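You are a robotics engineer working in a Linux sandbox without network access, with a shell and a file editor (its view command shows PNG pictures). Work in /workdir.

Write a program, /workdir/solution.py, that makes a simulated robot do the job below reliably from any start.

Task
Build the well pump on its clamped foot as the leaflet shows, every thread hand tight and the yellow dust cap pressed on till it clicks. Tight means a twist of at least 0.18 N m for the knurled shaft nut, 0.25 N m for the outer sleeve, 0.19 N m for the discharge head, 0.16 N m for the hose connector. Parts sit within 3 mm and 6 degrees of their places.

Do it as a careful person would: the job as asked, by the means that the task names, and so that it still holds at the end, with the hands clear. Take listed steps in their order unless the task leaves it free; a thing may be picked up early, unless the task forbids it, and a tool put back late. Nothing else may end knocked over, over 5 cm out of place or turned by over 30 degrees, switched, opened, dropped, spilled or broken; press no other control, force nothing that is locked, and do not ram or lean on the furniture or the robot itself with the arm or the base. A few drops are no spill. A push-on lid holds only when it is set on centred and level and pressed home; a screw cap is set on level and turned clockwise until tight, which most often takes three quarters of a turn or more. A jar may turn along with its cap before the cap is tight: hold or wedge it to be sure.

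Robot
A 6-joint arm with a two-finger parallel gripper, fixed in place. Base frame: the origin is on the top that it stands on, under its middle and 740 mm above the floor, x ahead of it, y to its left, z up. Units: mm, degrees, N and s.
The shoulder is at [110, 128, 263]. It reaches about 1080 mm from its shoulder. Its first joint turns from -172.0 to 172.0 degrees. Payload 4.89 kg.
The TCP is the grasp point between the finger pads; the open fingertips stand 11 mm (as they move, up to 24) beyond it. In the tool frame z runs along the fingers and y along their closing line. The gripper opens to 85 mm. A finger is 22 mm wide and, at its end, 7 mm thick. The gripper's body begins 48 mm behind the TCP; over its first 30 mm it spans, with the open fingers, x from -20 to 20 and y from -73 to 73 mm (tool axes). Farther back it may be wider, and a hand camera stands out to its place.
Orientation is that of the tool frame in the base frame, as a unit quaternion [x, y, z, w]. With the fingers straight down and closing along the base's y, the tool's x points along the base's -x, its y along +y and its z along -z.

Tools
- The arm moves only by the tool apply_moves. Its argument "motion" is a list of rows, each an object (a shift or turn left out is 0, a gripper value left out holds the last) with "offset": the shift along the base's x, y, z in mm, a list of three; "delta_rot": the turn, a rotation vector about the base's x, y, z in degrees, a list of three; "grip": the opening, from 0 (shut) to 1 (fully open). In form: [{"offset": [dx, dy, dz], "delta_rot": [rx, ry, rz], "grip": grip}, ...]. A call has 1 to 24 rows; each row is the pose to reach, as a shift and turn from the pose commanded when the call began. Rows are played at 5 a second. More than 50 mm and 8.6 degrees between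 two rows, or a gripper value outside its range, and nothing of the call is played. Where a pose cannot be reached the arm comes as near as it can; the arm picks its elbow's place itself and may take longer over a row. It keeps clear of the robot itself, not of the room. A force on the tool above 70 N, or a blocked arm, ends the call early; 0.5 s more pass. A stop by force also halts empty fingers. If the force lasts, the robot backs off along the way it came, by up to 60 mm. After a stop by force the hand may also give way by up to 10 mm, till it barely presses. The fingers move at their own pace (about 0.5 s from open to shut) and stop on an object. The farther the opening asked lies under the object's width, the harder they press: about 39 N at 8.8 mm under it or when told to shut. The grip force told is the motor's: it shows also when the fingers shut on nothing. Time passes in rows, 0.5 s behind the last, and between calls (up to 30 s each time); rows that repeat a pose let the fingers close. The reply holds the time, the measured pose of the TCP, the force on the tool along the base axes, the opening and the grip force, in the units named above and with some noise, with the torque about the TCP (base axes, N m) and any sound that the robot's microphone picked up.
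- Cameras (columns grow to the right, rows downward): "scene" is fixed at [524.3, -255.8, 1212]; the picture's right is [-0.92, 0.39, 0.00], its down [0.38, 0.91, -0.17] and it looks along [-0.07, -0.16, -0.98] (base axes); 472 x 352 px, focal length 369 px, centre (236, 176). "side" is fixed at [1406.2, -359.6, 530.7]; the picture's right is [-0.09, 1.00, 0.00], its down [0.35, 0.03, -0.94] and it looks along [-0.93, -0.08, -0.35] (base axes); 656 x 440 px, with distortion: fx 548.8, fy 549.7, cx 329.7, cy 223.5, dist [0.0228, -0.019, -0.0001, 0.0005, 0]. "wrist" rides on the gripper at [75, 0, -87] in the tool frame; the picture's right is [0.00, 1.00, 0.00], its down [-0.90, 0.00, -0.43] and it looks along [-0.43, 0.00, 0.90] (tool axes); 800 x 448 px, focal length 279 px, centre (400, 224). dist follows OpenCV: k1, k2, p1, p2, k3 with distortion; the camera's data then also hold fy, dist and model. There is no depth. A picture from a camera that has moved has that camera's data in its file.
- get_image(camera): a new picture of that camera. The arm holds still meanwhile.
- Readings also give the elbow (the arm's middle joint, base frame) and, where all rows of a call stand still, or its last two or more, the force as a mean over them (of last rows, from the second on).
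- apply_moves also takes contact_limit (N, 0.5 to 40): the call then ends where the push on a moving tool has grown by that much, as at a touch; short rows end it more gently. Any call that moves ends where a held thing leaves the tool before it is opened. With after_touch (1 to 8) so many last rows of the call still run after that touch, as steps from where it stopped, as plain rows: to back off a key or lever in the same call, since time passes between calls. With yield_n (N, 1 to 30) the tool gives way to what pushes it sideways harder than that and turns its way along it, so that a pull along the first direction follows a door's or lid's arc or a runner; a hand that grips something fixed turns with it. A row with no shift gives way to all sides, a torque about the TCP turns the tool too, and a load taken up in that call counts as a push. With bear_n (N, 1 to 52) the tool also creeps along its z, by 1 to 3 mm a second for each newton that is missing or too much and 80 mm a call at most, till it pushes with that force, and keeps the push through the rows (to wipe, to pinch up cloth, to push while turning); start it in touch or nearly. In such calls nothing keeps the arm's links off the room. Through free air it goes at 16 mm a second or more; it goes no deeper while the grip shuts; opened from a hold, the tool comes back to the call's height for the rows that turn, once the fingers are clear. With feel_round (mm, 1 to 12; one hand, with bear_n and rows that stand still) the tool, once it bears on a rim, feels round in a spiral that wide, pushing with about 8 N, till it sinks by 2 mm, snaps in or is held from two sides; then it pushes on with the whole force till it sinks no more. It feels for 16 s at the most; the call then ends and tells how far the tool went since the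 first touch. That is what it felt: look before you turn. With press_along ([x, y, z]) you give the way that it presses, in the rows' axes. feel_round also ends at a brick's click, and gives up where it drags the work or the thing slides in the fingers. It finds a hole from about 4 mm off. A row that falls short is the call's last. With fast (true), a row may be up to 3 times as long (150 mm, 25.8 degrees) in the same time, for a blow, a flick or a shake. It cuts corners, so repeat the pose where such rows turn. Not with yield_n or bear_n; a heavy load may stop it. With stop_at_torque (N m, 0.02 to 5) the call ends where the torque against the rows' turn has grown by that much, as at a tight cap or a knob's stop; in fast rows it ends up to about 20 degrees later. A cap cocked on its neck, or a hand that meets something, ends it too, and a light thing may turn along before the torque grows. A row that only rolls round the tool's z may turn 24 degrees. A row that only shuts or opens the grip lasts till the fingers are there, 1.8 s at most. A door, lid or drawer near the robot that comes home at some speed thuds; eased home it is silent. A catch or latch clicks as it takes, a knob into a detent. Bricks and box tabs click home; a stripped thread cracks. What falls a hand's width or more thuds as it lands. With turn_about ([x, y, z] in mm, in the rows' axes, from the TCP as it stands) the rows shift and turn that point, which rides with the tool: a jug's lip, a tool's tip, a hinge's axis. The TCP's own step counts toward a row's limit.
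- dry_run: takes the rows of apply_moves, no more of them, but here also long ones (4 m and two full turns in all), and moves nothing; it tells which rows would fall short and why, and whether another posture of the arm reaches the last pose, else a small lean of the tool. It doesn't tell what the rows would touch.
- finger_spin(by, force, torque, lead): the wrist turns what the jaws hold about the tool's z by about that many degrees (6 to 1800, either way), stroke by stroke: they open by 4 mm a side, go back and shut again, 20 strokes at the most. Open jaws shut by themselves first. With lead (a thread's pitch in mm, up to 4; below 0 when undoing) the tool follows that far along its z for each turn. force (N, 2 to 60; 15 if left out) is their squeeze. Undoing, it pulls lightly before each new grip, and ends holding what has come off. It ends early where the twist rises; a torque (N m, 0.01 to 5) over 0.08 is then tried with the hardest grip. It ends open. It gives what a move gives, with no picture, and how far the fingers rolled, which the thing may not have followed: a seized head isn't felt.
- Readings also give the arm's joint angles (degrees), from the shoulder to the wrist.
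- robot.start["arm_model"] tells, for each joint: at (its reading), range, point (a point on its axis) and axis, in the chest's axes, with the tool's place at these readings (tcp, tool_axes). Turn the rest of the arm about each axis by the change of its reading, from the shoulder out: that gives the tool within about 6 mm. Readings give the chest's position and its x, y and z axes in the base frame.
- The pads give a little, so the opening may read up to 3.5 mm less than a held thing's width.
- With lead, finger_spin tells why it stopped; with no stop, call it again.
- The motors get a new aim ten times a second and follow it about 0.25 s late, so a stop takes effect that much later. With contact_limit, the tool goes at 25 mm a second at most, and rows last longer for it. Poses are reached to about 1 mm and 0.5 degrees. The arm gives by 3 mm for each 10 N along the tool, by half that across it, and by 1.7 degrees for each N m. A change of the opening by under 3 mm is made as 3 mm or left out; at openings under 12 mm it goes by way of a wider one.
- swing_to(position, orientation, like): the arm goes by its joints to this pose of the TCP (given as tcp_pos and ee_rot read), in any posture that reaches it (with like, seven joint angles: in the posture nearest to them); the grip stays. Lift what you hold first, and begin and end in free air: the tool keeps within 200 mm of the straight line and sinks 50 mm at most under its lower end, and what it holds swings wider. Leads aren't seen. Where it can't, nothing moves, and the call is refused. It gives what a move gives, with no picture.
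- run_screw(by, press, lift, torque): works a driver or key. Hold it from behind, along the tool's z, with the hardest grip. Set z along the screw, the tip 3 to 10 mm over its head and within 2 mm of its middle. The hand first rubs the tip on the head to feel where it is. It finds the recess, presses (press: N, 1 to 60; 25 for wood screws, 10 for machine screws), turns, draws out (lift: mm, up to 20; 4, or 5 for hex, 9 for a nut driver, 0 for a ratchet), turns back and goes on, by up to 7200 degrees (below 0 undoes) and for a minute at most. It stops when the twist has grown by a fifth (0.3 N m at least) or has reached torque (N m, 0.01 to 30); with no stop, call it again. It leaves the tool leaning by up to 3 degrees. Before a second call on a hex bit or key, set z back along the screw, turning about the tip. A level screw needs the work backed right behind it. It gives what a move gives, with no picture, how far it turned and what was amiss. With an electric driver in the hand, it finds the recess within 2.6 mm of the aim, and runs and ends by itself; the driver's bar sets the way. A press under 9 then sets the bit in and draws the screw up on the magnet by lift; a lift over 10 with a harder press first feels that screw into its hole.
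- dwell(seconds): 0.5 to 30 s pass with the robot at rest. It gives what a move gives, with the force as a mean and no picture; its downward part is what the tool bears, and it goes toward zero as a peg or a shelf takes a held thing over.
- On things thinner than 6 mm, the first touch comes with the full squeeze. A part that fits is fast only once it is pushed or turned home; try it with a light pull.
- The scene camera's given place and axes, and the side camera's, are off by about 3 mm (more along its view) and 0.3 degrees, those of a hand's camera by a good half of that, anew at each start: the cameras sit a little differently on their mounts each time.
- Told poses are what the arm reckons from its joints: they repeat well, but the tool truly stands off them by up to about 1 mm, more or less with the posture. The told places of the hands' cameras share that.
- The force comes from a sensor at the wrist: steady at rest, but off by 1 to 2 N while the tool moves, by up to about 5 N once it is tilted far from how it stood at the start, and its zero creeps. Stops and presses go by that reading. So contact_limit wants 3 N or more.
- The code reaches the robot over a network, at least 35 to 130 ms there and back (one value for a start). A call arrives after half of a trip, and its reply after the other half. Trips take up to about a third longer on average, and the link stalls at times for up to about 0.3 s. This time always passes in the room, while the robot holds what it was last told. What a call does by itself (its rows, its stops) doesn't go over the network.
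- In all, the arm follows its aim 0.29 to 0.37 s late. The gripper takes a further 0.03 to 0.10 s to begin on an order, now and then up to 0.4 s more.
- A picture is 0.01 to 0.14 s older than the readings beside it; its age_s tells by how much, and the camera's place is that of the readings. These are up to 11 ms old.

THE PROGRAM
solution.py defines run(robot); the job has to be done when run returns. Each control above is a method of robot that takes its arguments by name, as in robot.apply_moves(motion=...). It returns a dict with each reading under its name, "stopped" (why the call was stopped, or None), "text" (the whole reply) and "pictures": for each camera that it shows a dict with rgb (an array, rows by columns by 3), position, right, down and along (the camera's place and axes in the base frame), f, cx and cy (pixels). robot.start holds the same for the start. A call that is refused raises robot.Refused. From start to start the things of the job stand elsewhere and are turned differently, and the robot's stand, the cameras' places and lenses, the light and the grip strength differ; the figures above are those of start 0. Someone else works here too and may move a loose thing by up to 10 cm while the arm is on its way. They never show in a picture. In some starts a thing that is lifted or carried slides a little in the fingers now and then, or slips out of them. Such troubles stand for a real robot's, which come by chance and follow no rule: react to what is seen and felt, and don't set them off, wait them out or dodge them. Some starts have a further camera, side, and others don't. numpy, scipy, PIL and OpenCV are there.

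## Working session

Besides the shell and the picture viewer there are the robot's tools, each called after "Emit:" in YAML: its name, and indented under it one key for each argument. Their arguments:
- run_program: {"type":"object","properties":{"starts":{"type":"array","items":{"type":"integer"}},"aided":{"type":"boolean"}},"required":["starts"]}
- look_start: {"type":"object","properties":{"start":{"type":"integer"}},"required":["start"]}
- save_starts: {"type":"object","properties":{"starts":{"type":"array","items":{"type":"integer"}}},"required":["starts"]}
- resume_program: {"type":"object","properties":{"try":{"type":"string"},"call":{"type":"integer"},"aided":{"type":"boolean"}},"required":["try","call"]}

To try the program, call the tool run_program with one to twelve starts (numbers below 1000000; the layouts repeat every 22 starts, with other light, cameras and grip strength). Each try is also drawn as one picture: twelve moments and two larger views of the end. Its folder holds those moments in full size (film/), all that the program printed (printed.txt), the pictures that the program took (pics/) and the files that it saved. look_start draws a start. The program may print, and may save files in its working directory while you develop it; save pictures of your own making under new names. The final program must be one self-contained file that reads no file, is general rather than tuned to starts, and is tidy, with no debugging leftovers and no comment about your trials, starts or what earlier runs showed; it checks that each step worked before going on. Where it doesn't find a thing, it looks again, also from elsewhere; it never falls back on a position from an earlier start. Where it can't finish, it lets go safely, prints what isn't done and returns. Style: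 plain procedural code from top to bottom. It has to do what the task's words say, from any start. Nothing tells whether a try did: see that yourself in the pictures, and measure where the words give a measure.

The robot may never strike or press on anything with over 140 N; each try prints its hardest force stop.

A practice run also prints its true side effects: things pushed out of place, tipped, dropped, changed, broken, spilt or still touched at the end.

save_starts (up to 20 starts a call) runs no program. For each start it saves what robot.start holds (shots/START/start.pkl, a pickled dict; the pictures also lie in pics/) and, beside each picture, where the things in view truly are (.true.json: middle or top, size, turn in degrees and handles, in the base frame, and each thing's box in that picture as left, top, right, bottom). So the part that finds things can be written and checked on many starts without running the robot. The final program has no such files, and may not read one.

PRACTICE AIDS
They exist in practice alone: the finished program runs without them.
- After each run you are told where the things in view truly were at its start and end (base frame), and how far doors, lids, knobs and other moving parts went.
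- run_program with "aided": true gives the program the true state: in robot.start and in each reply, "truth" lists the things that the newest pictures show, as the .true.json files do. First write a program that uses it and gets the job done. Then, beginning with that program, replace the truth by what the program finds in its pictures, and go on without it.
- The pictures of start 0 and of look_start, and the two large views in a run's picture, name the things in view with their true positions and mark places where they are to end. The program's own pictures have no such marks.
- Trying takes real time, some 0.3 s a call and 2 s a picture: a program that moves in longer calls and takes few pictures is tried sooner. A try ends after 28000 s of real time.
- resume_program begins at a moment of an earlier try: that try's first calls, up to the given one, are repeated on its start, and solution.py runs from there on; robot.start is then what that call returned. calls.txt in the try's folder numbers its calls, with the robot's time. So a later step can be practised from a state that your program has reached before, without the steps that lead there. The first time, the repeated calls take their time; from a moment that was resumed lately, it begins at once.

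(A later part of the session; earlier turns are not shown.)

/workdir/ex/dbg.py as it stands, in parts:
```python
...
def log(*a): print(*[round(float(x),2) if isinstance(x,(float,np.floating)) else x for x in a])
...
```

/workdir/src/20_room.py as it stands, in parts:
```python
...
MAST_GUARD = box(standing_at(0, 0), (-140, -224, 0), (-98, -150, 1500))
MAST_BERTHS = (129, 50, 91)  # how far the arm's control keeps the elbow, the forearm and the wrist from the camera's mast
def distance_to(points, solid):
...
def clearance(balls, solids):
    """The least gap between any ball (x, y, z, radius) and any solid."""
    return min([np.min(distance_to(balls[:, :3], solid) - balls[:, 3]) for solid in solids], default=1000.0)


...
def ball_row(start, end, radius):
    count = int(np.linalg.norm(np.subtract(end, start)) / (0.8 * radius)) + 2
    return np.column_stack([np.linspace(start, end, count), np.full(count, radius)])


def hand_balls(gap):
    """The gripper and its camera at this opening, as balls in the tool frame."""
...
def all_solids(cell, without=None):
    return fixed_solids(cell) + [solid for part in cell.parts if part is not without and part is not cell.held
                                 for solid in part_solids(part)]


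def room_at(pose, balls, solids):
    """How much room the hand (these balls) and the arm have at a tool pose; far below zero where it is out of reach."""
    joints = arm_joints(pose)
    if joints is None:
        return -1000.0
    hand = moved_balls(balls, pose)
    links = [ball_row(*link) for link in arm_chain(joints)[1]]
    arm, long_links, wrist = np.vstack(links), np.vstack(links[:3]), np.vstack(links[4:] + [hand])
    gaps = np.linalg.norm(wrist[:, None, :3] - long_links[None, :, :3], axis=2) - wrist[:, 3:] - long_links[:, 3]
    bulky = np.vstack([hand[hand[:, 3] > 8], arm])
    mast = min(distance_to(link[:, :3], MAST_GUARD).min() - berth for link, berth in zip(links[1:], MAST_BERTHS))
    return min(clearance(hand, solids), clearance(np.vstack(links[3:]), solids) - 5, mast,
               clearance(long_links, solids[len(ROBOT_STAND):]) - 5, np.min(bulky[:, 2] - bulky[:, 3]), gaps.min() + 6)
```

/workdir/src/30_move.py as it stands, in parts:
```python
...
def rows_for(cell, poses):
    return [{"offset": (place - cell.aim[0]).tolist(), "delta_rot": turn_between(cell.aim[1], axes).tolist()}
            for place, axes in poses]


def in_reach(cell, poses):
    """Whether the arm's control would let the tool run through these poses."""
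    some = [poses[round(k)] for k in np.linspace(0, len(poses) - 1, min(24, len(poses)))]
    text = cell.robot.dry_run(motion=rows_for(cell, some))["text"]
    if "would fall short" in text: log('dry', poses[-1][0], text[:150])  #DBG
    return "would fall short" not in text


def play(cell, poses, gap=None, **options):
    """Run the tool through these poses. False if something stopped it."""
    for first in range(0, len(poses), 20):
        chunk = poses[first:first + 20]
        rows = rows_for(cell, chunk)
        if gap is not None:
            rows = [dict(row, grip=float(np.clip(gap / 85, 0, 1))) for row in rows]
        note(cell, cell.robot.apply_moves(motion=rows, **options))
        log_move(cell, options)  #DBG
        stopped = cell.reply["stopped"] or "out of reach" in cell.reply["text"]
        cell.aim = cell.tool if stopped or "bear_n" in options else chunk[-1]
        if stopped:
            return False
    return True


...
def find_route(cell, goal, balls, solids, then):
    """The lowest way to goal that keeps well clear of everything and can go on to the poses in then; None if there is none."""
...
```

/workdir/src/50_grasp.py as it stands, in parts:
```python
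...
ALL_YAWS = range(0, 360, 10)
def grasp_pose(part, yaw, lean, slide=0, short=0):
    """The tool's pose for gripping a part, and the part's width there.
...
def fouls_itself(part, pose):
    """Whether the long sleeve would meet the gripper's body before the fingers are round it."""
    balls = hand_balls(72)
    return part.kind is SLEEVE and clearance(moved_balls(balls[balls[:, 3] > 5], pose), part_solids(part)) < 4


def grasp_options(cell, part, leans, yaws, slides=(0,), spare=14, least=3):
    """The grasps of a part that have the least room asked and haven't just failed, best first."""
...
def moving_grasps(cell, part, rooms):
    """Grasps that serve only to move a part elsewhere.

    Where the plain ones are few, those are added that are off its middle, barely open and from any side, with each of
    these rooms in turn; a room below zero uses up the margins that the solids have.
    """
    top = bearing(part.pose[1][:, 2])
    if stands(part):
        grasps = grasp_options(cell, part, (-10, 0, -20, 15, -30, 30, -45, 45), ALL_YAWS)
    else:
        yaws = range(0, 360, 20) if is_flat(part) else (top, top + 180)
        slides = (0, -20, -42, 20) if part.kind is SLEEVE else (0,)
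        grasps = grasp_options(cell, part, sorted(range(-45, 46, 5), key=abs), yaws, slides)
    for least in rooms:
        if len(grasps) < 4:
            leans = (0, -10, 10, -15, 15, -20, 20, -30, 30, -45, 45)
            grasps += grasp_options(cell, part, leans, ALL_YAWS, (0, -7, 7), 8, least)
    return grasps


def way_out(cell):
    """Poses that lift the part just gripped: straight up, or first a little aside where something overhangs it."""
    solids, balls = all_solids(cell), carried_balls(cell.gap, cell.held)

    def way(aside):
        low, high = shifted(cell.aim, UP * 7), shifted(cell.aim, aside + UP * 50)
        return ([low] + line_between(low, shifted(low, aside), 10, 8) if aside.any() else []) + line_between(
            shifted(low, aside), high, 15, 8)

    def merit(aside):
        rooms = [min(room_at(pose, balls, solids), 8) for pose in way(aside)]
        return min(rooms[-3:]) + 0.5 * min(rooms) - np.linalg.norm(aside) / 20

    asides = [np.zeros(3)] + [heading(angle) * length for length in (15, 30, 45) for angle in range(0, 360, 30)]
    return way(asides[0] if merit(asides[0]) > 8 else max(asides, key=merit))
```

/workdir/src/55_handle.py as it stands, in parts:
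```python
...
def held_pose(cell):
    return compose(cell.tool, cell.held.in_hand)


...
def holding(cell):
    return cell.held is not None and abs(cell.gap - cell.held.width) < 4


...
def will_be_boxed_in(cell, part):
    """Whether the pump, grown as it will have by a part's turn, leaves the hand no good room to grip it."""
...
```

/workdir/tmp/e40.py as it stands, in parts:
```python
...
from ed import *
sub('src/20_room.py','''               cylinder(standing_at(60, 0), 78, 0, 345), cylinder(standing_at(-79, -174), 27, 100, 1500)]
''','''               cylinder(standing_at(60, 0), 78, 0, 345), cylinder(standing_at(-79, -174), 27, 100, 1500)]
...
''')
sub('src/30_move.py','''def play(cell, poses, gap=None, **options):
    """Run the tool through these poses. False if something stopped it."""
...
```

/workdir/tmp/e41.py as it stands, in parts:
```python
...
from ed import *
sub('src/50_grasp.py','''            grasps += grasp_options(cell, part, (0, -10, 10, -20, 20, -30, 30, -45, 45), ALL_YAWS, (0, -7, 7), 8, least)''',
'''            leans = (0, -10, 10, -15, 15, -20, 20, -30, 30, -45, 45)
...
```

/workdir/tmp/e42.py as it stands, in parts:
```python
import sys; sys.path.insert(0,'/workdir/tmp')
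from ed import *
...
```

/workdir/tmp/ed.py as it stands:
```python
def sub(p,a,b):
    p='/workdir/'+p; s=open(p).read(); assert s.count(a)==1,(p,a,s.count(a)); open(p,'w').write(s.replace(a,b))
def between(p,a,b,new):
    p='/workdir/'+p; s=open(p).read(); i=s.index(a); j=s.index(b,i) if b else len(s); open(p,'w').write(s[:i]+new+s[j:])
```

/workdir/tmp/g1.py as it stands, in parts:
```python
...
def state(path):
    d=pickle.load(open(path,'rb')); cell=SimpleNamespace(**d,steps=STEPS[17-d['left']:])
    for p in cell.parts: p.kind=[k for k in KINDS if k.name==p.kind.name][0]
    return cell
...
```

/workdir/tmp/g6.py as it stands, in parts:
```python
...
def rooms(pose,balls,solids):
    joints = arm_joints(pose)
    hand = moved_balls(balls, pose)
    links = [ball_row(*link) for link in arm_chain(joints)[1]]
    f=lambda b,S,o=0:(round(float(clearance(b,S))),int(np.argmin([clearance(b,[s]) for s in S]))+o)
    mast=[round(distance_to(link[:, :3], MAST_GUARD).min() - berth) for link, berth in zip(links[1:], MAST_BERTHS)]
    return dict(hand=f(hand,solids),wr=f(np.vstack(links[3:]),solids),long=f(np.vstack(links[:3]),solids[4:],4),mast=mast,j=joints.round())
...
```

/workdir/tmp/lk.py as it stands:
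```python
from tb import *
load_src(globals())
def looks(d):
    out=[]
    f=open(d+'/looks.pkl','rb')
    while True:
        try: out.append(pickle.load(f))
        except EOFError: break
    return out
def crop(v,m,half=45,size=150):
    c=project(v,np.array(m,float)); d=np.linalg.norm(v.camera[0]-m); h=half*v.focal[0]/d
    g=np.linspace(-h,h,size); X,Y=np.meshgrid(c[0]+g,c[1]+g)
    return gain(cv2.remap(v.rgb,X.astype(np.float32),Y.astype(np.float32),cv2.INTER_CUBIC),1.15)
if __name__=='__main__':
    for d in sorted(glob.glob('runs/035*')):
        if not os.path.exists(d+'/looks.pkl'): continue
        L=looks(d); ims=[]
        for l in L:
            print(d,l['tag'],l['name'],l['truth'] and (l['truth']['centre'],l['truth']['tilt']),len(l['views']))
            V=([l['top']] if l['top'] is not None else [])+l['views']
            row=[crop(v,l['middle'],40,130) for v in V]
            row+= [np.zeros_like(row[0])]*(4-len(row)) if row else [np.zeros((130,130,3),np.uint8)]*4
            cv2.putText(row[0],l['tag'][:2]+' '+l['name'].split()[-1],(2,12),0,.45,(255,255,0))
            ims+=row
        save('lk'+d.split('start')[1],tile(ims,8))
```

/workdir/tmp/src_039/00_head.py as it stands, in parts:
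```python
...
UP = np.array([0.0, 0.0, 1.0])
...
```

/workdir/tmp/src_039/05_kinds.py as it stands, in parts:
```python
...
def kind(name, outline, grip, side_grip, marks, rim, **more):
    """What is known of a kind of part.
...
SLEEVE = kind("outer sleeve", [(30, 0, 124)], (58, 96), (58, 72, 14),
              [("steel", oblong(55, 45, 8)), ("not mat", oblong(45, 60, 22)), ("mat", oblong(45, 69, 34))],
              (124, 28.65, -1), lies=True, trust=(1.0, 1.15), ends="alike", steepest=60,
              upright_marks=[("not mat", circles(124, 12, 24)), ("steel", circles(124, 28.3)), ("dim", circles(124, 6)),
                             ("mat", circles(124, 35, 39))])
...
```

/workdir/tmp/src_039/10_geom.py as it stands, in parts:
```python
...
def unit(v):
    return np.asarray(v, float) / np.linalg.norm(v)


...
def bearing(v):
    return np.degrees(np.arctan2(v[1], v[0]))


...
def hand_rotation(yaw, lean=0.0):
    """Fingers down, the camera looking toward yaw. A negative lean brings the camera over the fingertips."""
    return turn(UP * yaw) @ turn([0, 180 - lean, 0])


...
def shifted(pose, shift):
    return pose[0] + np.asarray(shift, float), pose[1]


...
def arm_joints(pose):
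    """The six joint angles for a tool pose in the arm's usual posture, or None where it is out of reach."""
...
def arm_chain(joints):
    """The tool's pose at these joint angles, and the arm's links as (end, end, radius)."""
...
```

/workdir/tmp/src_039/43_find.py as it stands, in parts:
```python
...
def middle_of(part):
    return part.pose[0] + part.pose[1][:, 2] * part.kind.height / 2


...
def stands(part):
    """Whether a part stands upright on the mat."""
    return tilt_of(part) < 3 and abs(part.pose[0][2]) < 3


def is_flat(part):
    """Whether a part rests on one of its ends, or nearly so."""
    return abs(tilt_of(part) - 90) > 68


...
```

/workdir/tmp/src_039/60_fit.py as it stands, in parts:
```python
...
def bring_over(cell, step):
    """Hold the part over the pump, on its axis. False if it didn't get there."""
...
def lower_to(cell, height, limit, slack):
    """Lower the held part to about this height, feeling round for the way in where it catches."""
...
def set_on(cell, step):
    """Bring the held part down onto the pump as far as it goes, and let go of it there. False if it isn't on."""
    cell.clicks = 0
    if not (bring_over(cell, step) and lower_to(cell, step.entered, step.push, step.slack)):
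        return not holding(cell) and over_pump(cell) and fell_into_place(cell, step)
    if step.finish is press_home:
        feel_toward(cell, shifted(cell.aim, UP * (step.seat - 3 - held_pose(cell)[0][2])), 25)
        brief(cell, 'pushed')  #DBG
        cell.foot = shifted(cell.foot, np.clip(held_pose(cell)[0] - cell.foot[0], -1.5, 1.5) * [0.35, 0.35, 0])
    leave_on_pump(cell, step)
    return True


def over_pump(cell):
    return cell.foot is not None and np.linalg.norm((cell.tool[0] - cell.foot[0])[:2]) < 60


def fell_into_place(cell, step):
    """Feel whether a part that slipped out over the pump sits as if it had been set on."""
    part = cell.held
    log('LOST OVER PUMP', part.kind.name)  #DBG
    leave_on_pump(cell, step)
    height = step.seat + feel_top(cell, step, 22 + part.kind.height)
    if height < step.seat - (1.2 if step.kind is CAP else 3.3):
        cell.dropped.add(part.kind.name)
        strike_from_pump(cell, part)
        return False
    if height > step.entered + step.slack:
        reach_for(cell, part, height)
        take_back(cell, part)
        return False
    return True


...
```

```bash
cd /workdir && cat > tmp/g8.py <<'E'
from g1 import *
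exec(open('tmp/g6.py').read().split("cell=state")[0].split("from g1 import *")[1])
for k in (1,12):
    cell=state('runs/041_start144/state%02d.pkl'%k); cell.missed=[]
    p=[p for p in cell.parts if p.kind is SLEEVE][0]; print(middle_of(p),bearing(p.pose[1][:,2]))
    S=all_solids(cell,p); top=bearing(p.pose[1][:,2]); out=[]
    for lean in range(-60,61,5):
      for yaw in (top,top+180):
        for slide in (0,-20,-42,20,35):
            pose,w=grasp_pose(p,yaw,lean,slide,0); b=hand_balls(w+14)
            ab=max(room_at(shifted(pose,UP*45),b,S),room_at(shifted(pose,-pose[1][:,2]*45/(-pose[1][2,2])**.5),b,S))
            out.append((round(min(room_at(pose,b,S),ab)),round(room_at(pose,b,S)),lean,round(yaw),slide,fouls_itself(p,pose),pose))
    out.sort(key=lambda o:-o[0])
    for o in out[:12]: print(o[:6],rooms(o[6],b,S))
E
python3 tmp/g8.py; grep -h -A3 "PICK outer sleeve" runs/038_start100/printed.txt runs/039_start122/printed.txt | cut -c1-120 | head -20
```

```text
[ -64.21 -375.92   29.5 ] 13.48
(7, 12, -40, 13, 35, np.False_) {'hand': (28, 33), 'wr': (20, 0), 'long': (170, 11), 'mast': [12, 64, 27], 'j': array([-101.,   44.,  148.,  211.,  126., -120.])}
(7, 12, 40, 193, 35, np.False_) {'hand': (20, 7), 'wr': (20, 0), 'long': (170, 11), 'mast': [12, 64, 27], 'j': array([-101.,   44.,  148.,  211.,  126.,   60.])}
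(1, 1, -40, 13, 20, np.False_) {'hand': (35, 10), 'wr': (16, 0), 'long': (174, 11), 'mast': [1, 53, 18], 'j': array([-103.,   44.,  148.,  213.,  125., -123.])}
(1, 1, 40, 193, 20, np.False_) {'hand': (18, 7), 'wr': (16, 0), 'long': (174, 11), 'mast': [1, 53, 18], 'j': array([-103.,   44.,  148.,  213.,  125.,   57.])}
(-2, -2, -45, 13, 35, np.False_) {'hand': (24, 9), 'wr': (3, 0), 'long': (161, 11), 'mast': [32, 75, 37], 'j': array([ -98.,   48.,  147.,  215.,  131., -119.])}
(-2, -2, 45, 193, 35, np.False_) {'hand': (11, 7), 'wr': (3, 0), 'long': (161, 11), 'mast': [32, 75, 37], 'j': array([-98.,  48., 147., 215., 131.,  61.])}
(-6, -6, -45, 13, 20, np.False_) {'hand': (30, 9), 'wr': (-1, 0), 'long': (164, 11), 'mast': [22, 64, 27], 'j': array([-101.,   48.,  147.,  217.,  130., -122.])}
(-6, -6, 45, 193, 20, np.False_) {'hand': (9, 7), 'wr': (-1, 0), 'long': (164, 11), 'mast': [22, 64, 27], 'j': array([-101.,   48.,  147.,  217.,  130.,   58.])}
(-7, -7, -35, 13, 35, np.False_) {'hand': (31, 33), 'wr': (20, 3), 'long': (179, 11), 'mast': [-7, 51, 17], 'j': array([-104.,   40.,  149.,  206.,  121., -122.])}
(-7, -7, 35, 193, 35, np.False_) {'hand': (30, 7), 'wr': (20, 3), 'long': (179, 11), 'mast': [-7, 51, 17], 'j': array([-104.,   40.,  149.,  206.,  121.,   58.])}
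(-10, -10, -45, 13, 0, np.False_) {'hand': (36, 33), 'wr': (-5, 0), 'long': (164, 33), 'mast': [8, 50, 14], 'j': array([-104.,   49.,  146.,  220.,  129., -126.])}
(-10, -10, 45, 193, 0, np.False_) {'hand': (11, 7), 'wr': (-5, 0), 'long': (164, 33), 'mast': [8, 50, 14], 'j': array([-104.,   49.,  146.,  220.,  129.,   54.])}
[ -64.96 -375.55   29.5 ] 12.0
(-2, 1, -40, 12, 20, np.False_) {'hand': (14, 21), 'wr': (6, 21), 'long': (153, 21), 'mast': [1, 54, 18], 'j': array([-103.,   44.,  147.,  210.,  126., -121.])}
(-2, -2, -40, 12, 35, np.False_) {'hand': (8, 21), 'wr': (3, 21), 'long': (150, 21), 'mast': [12, 65, 27], 'j': array([-100.,   43.,  147.,  208.,  126., -118.])}
(-2, 1, 40, 192, 20, np.False_) {'hand': (14, 21), 'wr': (6, 21), 'long': (153, 21), 'mast': [1, 54, 18], 'j': array([-103.,   44.,  147.,  210.,  126.,   59.])}
(-2, -2, 40, 192, 35, np.False_) {'hand': (8, 21), 'wr': (3, 21), 'long': (150, 21), 'mast': [12, 65, 27], 'j': array([-100.,   43.,  147.,  208.,  126.,   62.])}
(-4, -4, -45, 12, 20, np.False_) {'hand': (10, 21), 'wr': (1, 21), 'long': (143, 21), 'mast': [21, 65, 27], 'j': array([-100.,   48.,  146.,  215.,  131., -120.])}
(-4, -4, 45, 192, 20, np.False_) {'hand': (7, 7), 'wr': (1, 21), 'long': (143, 21), 'mast': [21, 65, 27], 'j': array([-100.,   48.,  146.,  215.,  131.,   60.])}
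(-5, -5, -45, 12, 35, np.False_) {'hand': (6, 21), 'wr': (0, 21), 'long': (140, 21), 'mast': [32, 76, 37], 'j': array([ -98.,   47.,  146.,  212.,  132., -117.])}
(-5, -5, 45, 192, 35, np.False_) {'hand': (6, 21), 'wr': (0, 21), 'long': (140, 21), 'mast': [32, 76, 37], 'j': array([-98.,  47., 146., 212., 132.,  63.])}
(-6, -6, -35, 12, 35, np.False_) {'hand': (12, 21), 'wr': (8, 21), 'long': (161, 21), 'mast': [-6, 52, 17], 'j': array([-103.,   39.,  148.,  204.,  121., -120.])}
(-6, -6, 35, 192, 35, np.False_) {'hand': (12, 21), 'wr': (8, 21), 'long': (161, 21), 'mast': [-6, 52, 17], 'j': array([-103.,   39.,  148.,  204.,  121.,   60.])}
(-7, -7, -45, 12, 0, np.False_) {'hand': (19, 21), 'wr': (-2, 0), 'long': (149, 21), 'mast': [7, 51, 14], 'j': array([-104.,   48.,  146.,  218.,  130., -124.])}
(-7, -7, 45, 192, 0, np.False_) {'hand': (10, 7), 'wr': (-2, 0), 'long': (149, 21), 'mast': [7, 51, 14], 'j': array([-104.,   48.,  146.,  218.,  130.,   56.])}
PICK outer sleeve [  -8.49 -353.26   29.5 ] -167.16 40.0 -14.15
PUT [ 255.48 -593.1     0.  ] 24.23 tilt 90.0
   {'contact_limit': 5} t 787.5 part [ 187.3 -129.4   29.2] F [1.1, 0.9, -2.2] g 57.6 34.8 TOUCH 
band [ 258.74 -595.27 -120.86] 0.17
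PICK outer sleeve [ 290.54 -542.05   29.5 ] -120.86 -45.0 19.47
PUT [ 255.48 -593.1     0.  ] 24.46 tilt 0.06
   {'contact_limit': 5} t 809.9 part [ 156.5 -182.6    0.3] F [1.9, 0.4, -2.2] g 58.0 34.7 TOUCH 
rim [ -0.27  -0.42 -62.03] -0.25 0.78
PICK outer sleeve [ 255.21 -593.52    0.  ] 280.0 0.0 19.9
  grip [-2.43 -0.55  0.  ] -0.69 0.96 58.0 34.5 y -0.57
   {'contact_limit': 6} t 838.8 part [ 0.4  0.2 49.7] F [-0.5, 0.0, -1.4] g 58.0 35.1 TOUCH 
   spin t 891.8 [99.9, -410.4, 162.3] F [-0.2, 0.9, 0.4] g 72.4 0.0  ['fingers rolled: 720.0']
--
PICK outer sleeve [  -7.71 -354.85   29.5 ] -167.27 40.0 -11.44
PUT [ 261.71 -576.17    0.  ] 26.5 tilt 89.79
   {'contact_limit': 5} t 89.9 part [ 162.  -104.    29.6] F [2.8, -1.2, -1.2] g 58.0 42.1 TOUCH 
EARLY dust cap [  37.09 -370.33    8.5 ]
```

```bash
cd /workdir && cat > tmp/e43.py <<'E'
import sys; sys.path.insert(0,'/workdir/tmp')
from ed import *
sub('src/20_room.py','''    mast = min(distance_to(link[:, :3], MAST_GUARD).min() - berth for link, berth in zip(links[1:], MAST_BERTHS))
    return min(clearance(hand, solids), clearance(np.vstack(links[3:]), solids) - 5, mast,
''','''    return min(clearance(hand, solids), clearance(np.vstack(links[3:]), solids) - 5, mast_room(links),
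''')
sub('src/20_room.py','''    links = [ball_row(*link) for link in arm_chain(joints)[1]]
''','''    links = link_balls(joints)
''')
sub('src/20_room.py','''def room_at(''','''def link_balls(joints):
    return [ball_row(*link) for link in arm_chain(joints)[1]]


def mast_room(links):
    return min(distance_to(link[:, :3], MAST_GUARD).min() - berth for link, berth in zip(links[1:], MAST_BERTHS))


def room_at(''')
between('src/30_move.py','def in_reach(','def play(','''def control_allows(cell, poses):
    """Whether the arm's control would let the tool run through these poses. It is asked where they pass near the mast."""
    postures = [arm_joints(pose) for pose in poses]
    if all(joints is not None and mast_room(link_balls(joints)) > 10 for joints in postures):
        return True
    rows = rows_for(cell, [poses[round(k)] for k in np.linspace(0, len(poses) - 1, min(24, len(poses)))])
    for before, row in zip(rows, rows[1:]):
        spin = np.array(row["delta_rot"])
        if np.linalg.norm(spin - before["delta_rot"]) > 180:
            row["delta_rot"] = (spin - 360 * unit(spin)).tolist()
    text = cell.robot.dry_run(motion=rows)["text"]
    log('dry', poses[-1][0], round(np.linalg.norm(rows[-1]["delta_rot"])), text[:130])  #DBG
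    return "the robot's body" not in text


''')
s=open('/workdir/src/30_move.py').read().replace('in_reach(','control_allows('); open('/workdir/src/30_move.py','w').write(s)
between('src/50_grasp.py','    top = bearing(part.pose[1][:, 2])\n    if stands(part):\n        grasps','def way_out(','''    top, leans = bearing(part.pose[1][:, 2]), sorted(range(-45, 46, 5), key=abs)
    cramped = (0, -10, 10, -15, 15, -20, 20, -30, 30, -45, 45), ALL_YAWS, (0, -7, 7)
    if stands(part):
        grasps = grasp_options(cell, part, (-10, 0, -20, 15, -30, 30, -45, 45), ALL_YAWS)
    elif part.kind is SLEEVE:
        grasps = grasp_options(cell, part, leans, (top, top + 180), (0, -20, -42, 20))
        cramped = leans, (top, top + 180), (0, -20, -42, 20, -55, 35)
    else:
        grasps = grasp_options(cell, part, leans, range(0, 360, 20) if is_flat(part) else (top, top + 180))
    for least in rooms:
        if len(grasps) < 4:
            grasps += grasp_options(cell, part, *cramped, spare=8, least=least)
    return grasps


''')
sub('src/60_fit.py','''    if not (bring_over(cell, step) and lower_to(cell, step.entered, step.push, step.slack)):
        return not holding(cell) and over_pump(cell) and fell_into_place(cell, step)
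''','''    arrived = bring_over(cell, step)
    if not (arrived and lower_to(cell, step.entered, step.push, step.slack)):
        may_be_threaded = arrived and step.finish is screw_home and held_pose(cell)[0][2] < step.entered + 12
        return (may_be_threaded or not holding(cell)) and over_pump(cell) and sits_as_set_on(cell, step)
''')
sub('src/60_fit.py','''def fell_into_place(cell, step):
    """Feel whether a part that slipped out over the pump sits as if it had been set on."""''','''def sits_as_set_on(cell, step):
    """Let go of a part that slid in the fingers or out of them over the pump, and feel whether it sits right all the same."""''')
sub('src/60_fit.py',"log('LOST OVER PUMP', part.kind.name)","log('LOST OVER PUMP', holding(cell), part.kind.name)")
E
python3 tmp/e43.py; grep -n "is_flat" src/46_fallen.py | head -3; sed -n '/^def is_flat/,/^$/p' src/*.py; sed -n '/^def stands/,/^$/p' src/*.py; cat > tmp/g9.py <<'E'
from g1 import *
cell=state('runs/041_start144/state01.pkl'); cell.missed=[]
cell.robot=SimpleNamespace(dry_run=lambda motion:{'text':''})
cell.aim=(np.array([150.,-400,300]),hand_rotation(0,-25))
p=[p for p in cell.parts if p.kind is SLEEVE][0]
G=moving_grasps(cell,p,(3,-1)); print(will_be_boxed_in(cell,p))
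print([(int(g.yaw),int(g.lean),round(g.score,1),find_route(cell,g.above,hand_balls(g.gap),all_solids(cell),[]) is not None) for g in G[:6]])
E
python3 tmp/g9.py
```

```text
def is_flat(part):
    """Whether a part rests on one of its ends, or nearly so."""
    return abs(tilt_of(part) - 90) > 68

def stands(part):
    """Whether a part stands upright on the mat."""
    return tilt_of(part) < 3 and abs(part.pose[0][2]) < 3

True
dry [ -17.08 -364.63   78.62] 169 
dry [ -17.08 -364.63   78.62] 169 
dry [ -17.08 -364.63   78.62] 20 
dry [ -17.08 -364.63   78.62] 20 
dry [ -17.08 -364.63   78.62] 169 
dry [ -17.08 -364.63   78.62] 169 
dry [ -17.08 -364.63   78.62] 20 
dry [ -17.08 -364.63   78.62] 20 
[(193, 40, np.float64(-17.2), True), (13, -40, np.float64(-18.7), True), (193, 40, np.float64(-17.2), True), (193, 40, np.float64(-18.1), True), (13, -40, np.float64(-18.7), True), (13, -40, np.float64(-19.7), True)]
```

```bash
cd /workdir && cat src/46_fallen.py | sed -n '95,170p'; for s in 136 137 139; do ./pr 041_start$s 150 | grep -v '^dry\|^no route' | grep -B2 -A9 "^LOST" | cut -c1-130; echo; done | head -90
```

```text
def taken_the_wrong_way(views, part):
    """Whether the pattern on its ends, which its outline can't tell apart, shows a part's pose to be end for end."""
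    if isinstance(part.kind.ends, str):
        return part.kind.ends == "alike" and tilt_of(part) > 90
    inner, outer, strong, on_upper = part.kind.ends
    across = np.arange(-outer, outer + 0.1, 0.5)
    points, strengths = grid(across, across, (0,)), []
    ring = np.abs(np.linalg.norm(points, axis=1) - (inner + outer) / 2) <= (outer - inner) / 2
    for place, axes in (end_for_end(part), part.pose):
        facing = [unit(place - view.camera[0]) @ axes[:, 2] for view in views]
        view = views[np.argmax(facing)]
        shades = np.log(sample(view, view.rgb, place + points @ axes.T).mean(axis=1) + 10).reshape(len(across), -1)
        pattern = 2 * ndimage.gaussian_gradient_magnitude(shades, 1.5).ravel()[ring].mean()
        strengths.append(pattern if max(facing) > 0.3 else strong)
    log('  ends', np.array(strengths) * 100)  #DBG
    return (strengths[0] > strengths[1]) != on_upper


def views_round(cell, part):
    """Pictures of a part from above, and slanting ones from three sides."""
    middle, height = middle_of(part), 200 + 2 * bulk_of(part.kind)
    views = [look_from(cell, middle * [1, 1, 0] + UP * (height + 20), range(0, 360, 15), (-25, -10))]
    for side in range(0, 360, 120):
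        for way in (side, side + 40, side - 40):
            place = middle * [1, 1, 0] + (heading(way) * 0.65 + UP) * height
            sight = ball_row(middle, place, 15)
            if clearance(sight[sight[:, 2] > 60], fixed_solids(cell)) > 5:
                views.append(look_from(cell, place, range(way - 90, way + 91, 15), (-35, -25, -45)))
                if views[-1] is not None:
                    break
    return [bench_only(view) for view in views if view is not None]


def examine(cell, part):
    """Fix the pose of a part that may lie any way up. False if it isn't there."""
    for _ in range(2):
        before, views = middle_of(part), views_round(cell, part)
        if len(views) < 2:
            return False
        record_look(cell, part, views)  #DBG
        part.pose, match = fit_outline(cell, views, part)
        if match < 0.3 or np.linalg.norm((middle_of(part) - before)[:2]) < 30:
            break
    if taken_the_wrong_way(views, part):
        part.pose = end_for_end(part)
    middle = middle_of(part)
    log('EXAMINED', part.kind.name, middle, 'tilt', tilt_of(part), 'low', lowest_of(part), 'match', match, len(views)); tru_near(cell, part)  #DBG
    if lowest_of(part) < 3 and tilt_of(part) < 7:
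        part.pose, part.settled = standing_at(*middle[:2]), True
    elif lowest_of(part) < 5 and abs(tilt_of(part) - 90) < 12 and part.kind is SLEEVE:
        part.pose, part.settled = part_at(part.kind, (*middle[:2], bearing(part.pose[1][:, 2]))).pose, True
    return match > 0.55


def search_for(cell, kind):
    """Examine the patches of a kind's colour that the last survey left unexplained. True if one is such a part."""
    part, views = SimpleNamespace(kind=kind), [bench_only(view) for view in cell.views]
    for view in views:
        unexplained = ndimage.binary_erosion(open_to_view(cell, view, part), iterations=2) * tints(view)[kind.colour]
        view.tints = {"own": unexplained, "other": 1 - unexplained}
    places, height = bench_places(cell, 5), 0.55 * bulk_of(kind)
    for solid in ROBOT_STAND + cell.scenery:
        places = places[distance_to(places + UP * 5, solid) > 4]
    marks = [("own", circles(height, 0.2 * height, 0.5 * height)), ("other", circles(height, 2 * height + 10))]
    for score, spot in sightings(views, marks, places, 4):
        log('candidate', score, spot)  #DBG
        part.pose, part.settled = standing_at(*spot), False
        if score > 0.55 and examine(cell, part):
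            part.score = score  #DBG
            cell.parts.append(part)
            return True
    return False
    t 82.5 part [ 176.4 -162.9   49.6] F [0.2, -0.7, 1.0] g 46.1 0.0 the held thing left the tool 
RETRY
LOST strainer ring
17 hea 0.99/-1 nut 0.98/-1 imp 0.97/-1 bus 0.97/-1 rin 0.96/-1 pop 0.96/-1 imp 0.95/-1 sle 0.95/-1 imp 0.95/-1 bow 0.94/-1 bow 0.9
EXAMINED strainer ring [ 474.98 -573.58   11.02] tilt 0.03 low 0.0 match 0.86 4
rim [  0.33  -0.58 -11.  ] 0.03 0.69
PICK [ 477.12 -579.13   28.21] 290.0 -25.0 19.9
  picking strainer ring [ 475.31 -574.16    0.  ]
  grip [-0.89  0.67  0.  ] -0.43 0.86 57.6 41.0 y 0.77
   L6 t 170.0 part [-0.6 -0.1 21.9] F [0.4, -1.3, 2.2] g 57.6 40.8 TOUCH 
== DONE 1 t 173.5
rim [-1.54  3.17 -5.25] -0.09 0.97
--
    t 426.4 part [ 107.2 -490.9   49.9] F [-0.9, -1.9, -0.6] g 28.5 0.1 the held thing left the tool 
RETRY
LOST stage impeller
10 nut 0.98/-1 bus 0.96/-1 hea 0.95/-1 pop 0.94/-1 cap 0.93/-1 imp 0.92/-1 sle 0.91/-1 spi 0.90/-1 bow 0.87/-1 con 0.84/-1
  ends [7.   0.62]
EXAMINED stage impeller [ 407.02 -900.66    5.25] tilt 0.0 low 0.0 match 0.9 4
rim [ 0.03 -0.07 -5.25] -0.05 0.96
PICK [ 400.53 -899.57   26.58] 170.0 -25.0 17.29
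  picking stage impeller [ 407.05 -900.72    0.  ]
  grip [-0.72 -0.26  0.  ] -0.36 0.78 39.7 40.4 y -0.23
   L12 t 507.4 part [ -0.2  -0.1 135.8] F [0.3, -3.3, -4.7] g 39.7 40.9 TOUCH 
   felt round t 524.7 part [ -0.8   0.5 131.8] F [0.8, -0.1, 6.4] g 39.7 40.7  ['went: [-0.9, -0.2, -4.5]']
--
    t 876.0 part [-170.6  139.8  194. ] F [-1.1, 1.4, 0.5] g 46.1 0.0 the held thing left the tool 
RETRY
LOST outer sleeve
5 hea 1.00/-1 sle 0.96/-1 pop 0.95/-1 cap 0.93/-1 con 0.84/-1
band [ 189.42 -269.16    1.69] 0.23
PICK [ 203.22 -268.75   33.3 ] 1.69 -45.0 18.71
  picking outer sleeve [ 127.45 -270.99   29.5 ]
PUT [ 300.21 -645.68    0.  ] 25.63 tilt 0.01
   L5 t 933.4 part [   0.4 -236.5    0.8] F [-2.5, 0.1, -3.3] g 57.6 41.4 TOUCH 
rim [  0.38  -0.34 -62.  ] -0.46 0.81
PICK [ 300.59 -646.02  115.38] 280.0 0.0 19.98
  picking outer sleeve [ 300.59 -646.02    0.  ]

    t 933.9 part [260.7 -36.4  50.2] F [-0.4, 0.2, 0.7] g 30.4 0.2 the held thing left the tool 
RETRY
LOST discharge head
4 hea 1.00/-1 pop 0.99/-1 cap 0.91/-1 con 0.85/-1
EXAMINED discharge head [ 723.27 -184.94   17.51] tilt 0.01 low 0.0 match 0.91 4
rim [ -0.09   0.1  -17.5 ] -0.36 0.86
PICK [ 723.18 -184.84   40.27] 330.0 0.0 19.92
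  picking discharge head [ 723.18 -184.84    0.  ]
  grip [-2.43  0.12  0.  ] 0.09 0.89 42.4 38.1 y 0.32
   L8 t 1035.0 part [  0.7  -0.6 163.3] F [0.3, 0.0, -1.8] g 42.4 38.1 TOUCH 
   spin t 1091.2 [459.8, -150.2, 199.8] F [-0.6, 0.9, 0.7] g 64.5 0.1  ['fingers rolled: 720.0']
   spin t 1129.3 [459.8, -150.2, 198.2] F [-0.6, 0.4, 0.8] g 64.5 0.0 TWIST ['fingers rolled: 321.0']

    t 91.5 part [  90.1 -198.9   49.4] F [-0.3, 1.1, 1.1] g 46.1 0.0 the held thing left the tool 
RETRY
LOST strainer ring
17 nut 1.00/-1 rin 0.99/-1 sle 0.97/-1 bus 0.97/-1 bow 0.95/-1 pop 0.94/-1 imp 0.94/-1 bow 0.93/-1 spi 0.93/-1 imp 0.91/-1 hea 0.9
EXAMINED strainer ring [ 388.39 -608.64   11.16] tilt 0.31 low 0.0 match 0.84 4
rim [  0.18  -0.19 -11.  ] 0.23 0.72
PICK [ 390.38 -613.8    28.21] 290.0 -25.0 19.94
  picking strainer ring [ 388.57 -608.83    0.  ]
  grip [-1.12 -0.3   0.  ] -0.16 0.85 58.0 38.5 y 0.15
   L6 t 192.1 part [-0.1 -0.1 21.7] F [1.2, 1.9, 1.4] g 58.0 38.9 TOUCH 
== DONE 1 t 195.5
rim [-0.63  2.87 -5.25] 0.19 1.0
--
    t 821.0 part [  -4.  -248.8   50.5] F [-0.3, -0.9, 1.0] g 46.4 0.1 the held thing left the tool 
RETRY
LOST outer sleeve
5 pop 0.95/-1 hea 0.94/-1 cap 0.91/-1 sle 0.88/-1 con 0.84/-1
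rim [  0.16   1.43 -62.  ] -0.19 0.69
PICK [ 294.64 -659.29  115.38] 280.0 0.0 19.96
  picking outer sleeve [ 294.64 -659.29    0.  ]
  grip [-2.39  0.18  0.  ] -0.47 0.89 57.6 38.7 y -0.61
   L6 t 889.2 part [-0.2 -0.6 49.6] F [0.7, -0.2, -0.7] g 57.6 39.0 TOUCH 
   spin t 943.1 [299.6, -409.4, 164.3] F [0.5, -0.5, 1.7] g 72.4 0.0  ['fingers rolled: 720.0']
   spin t 1001.0 [299.8, -409.7, 161.3] F [-0.5, -0.9, 2.1] g 72.4 0.1 TWIST ['fingers rolled: 691.0']
  twist [0.42 0.13 0.56 0.64] 0.49 0.01 57.6
```

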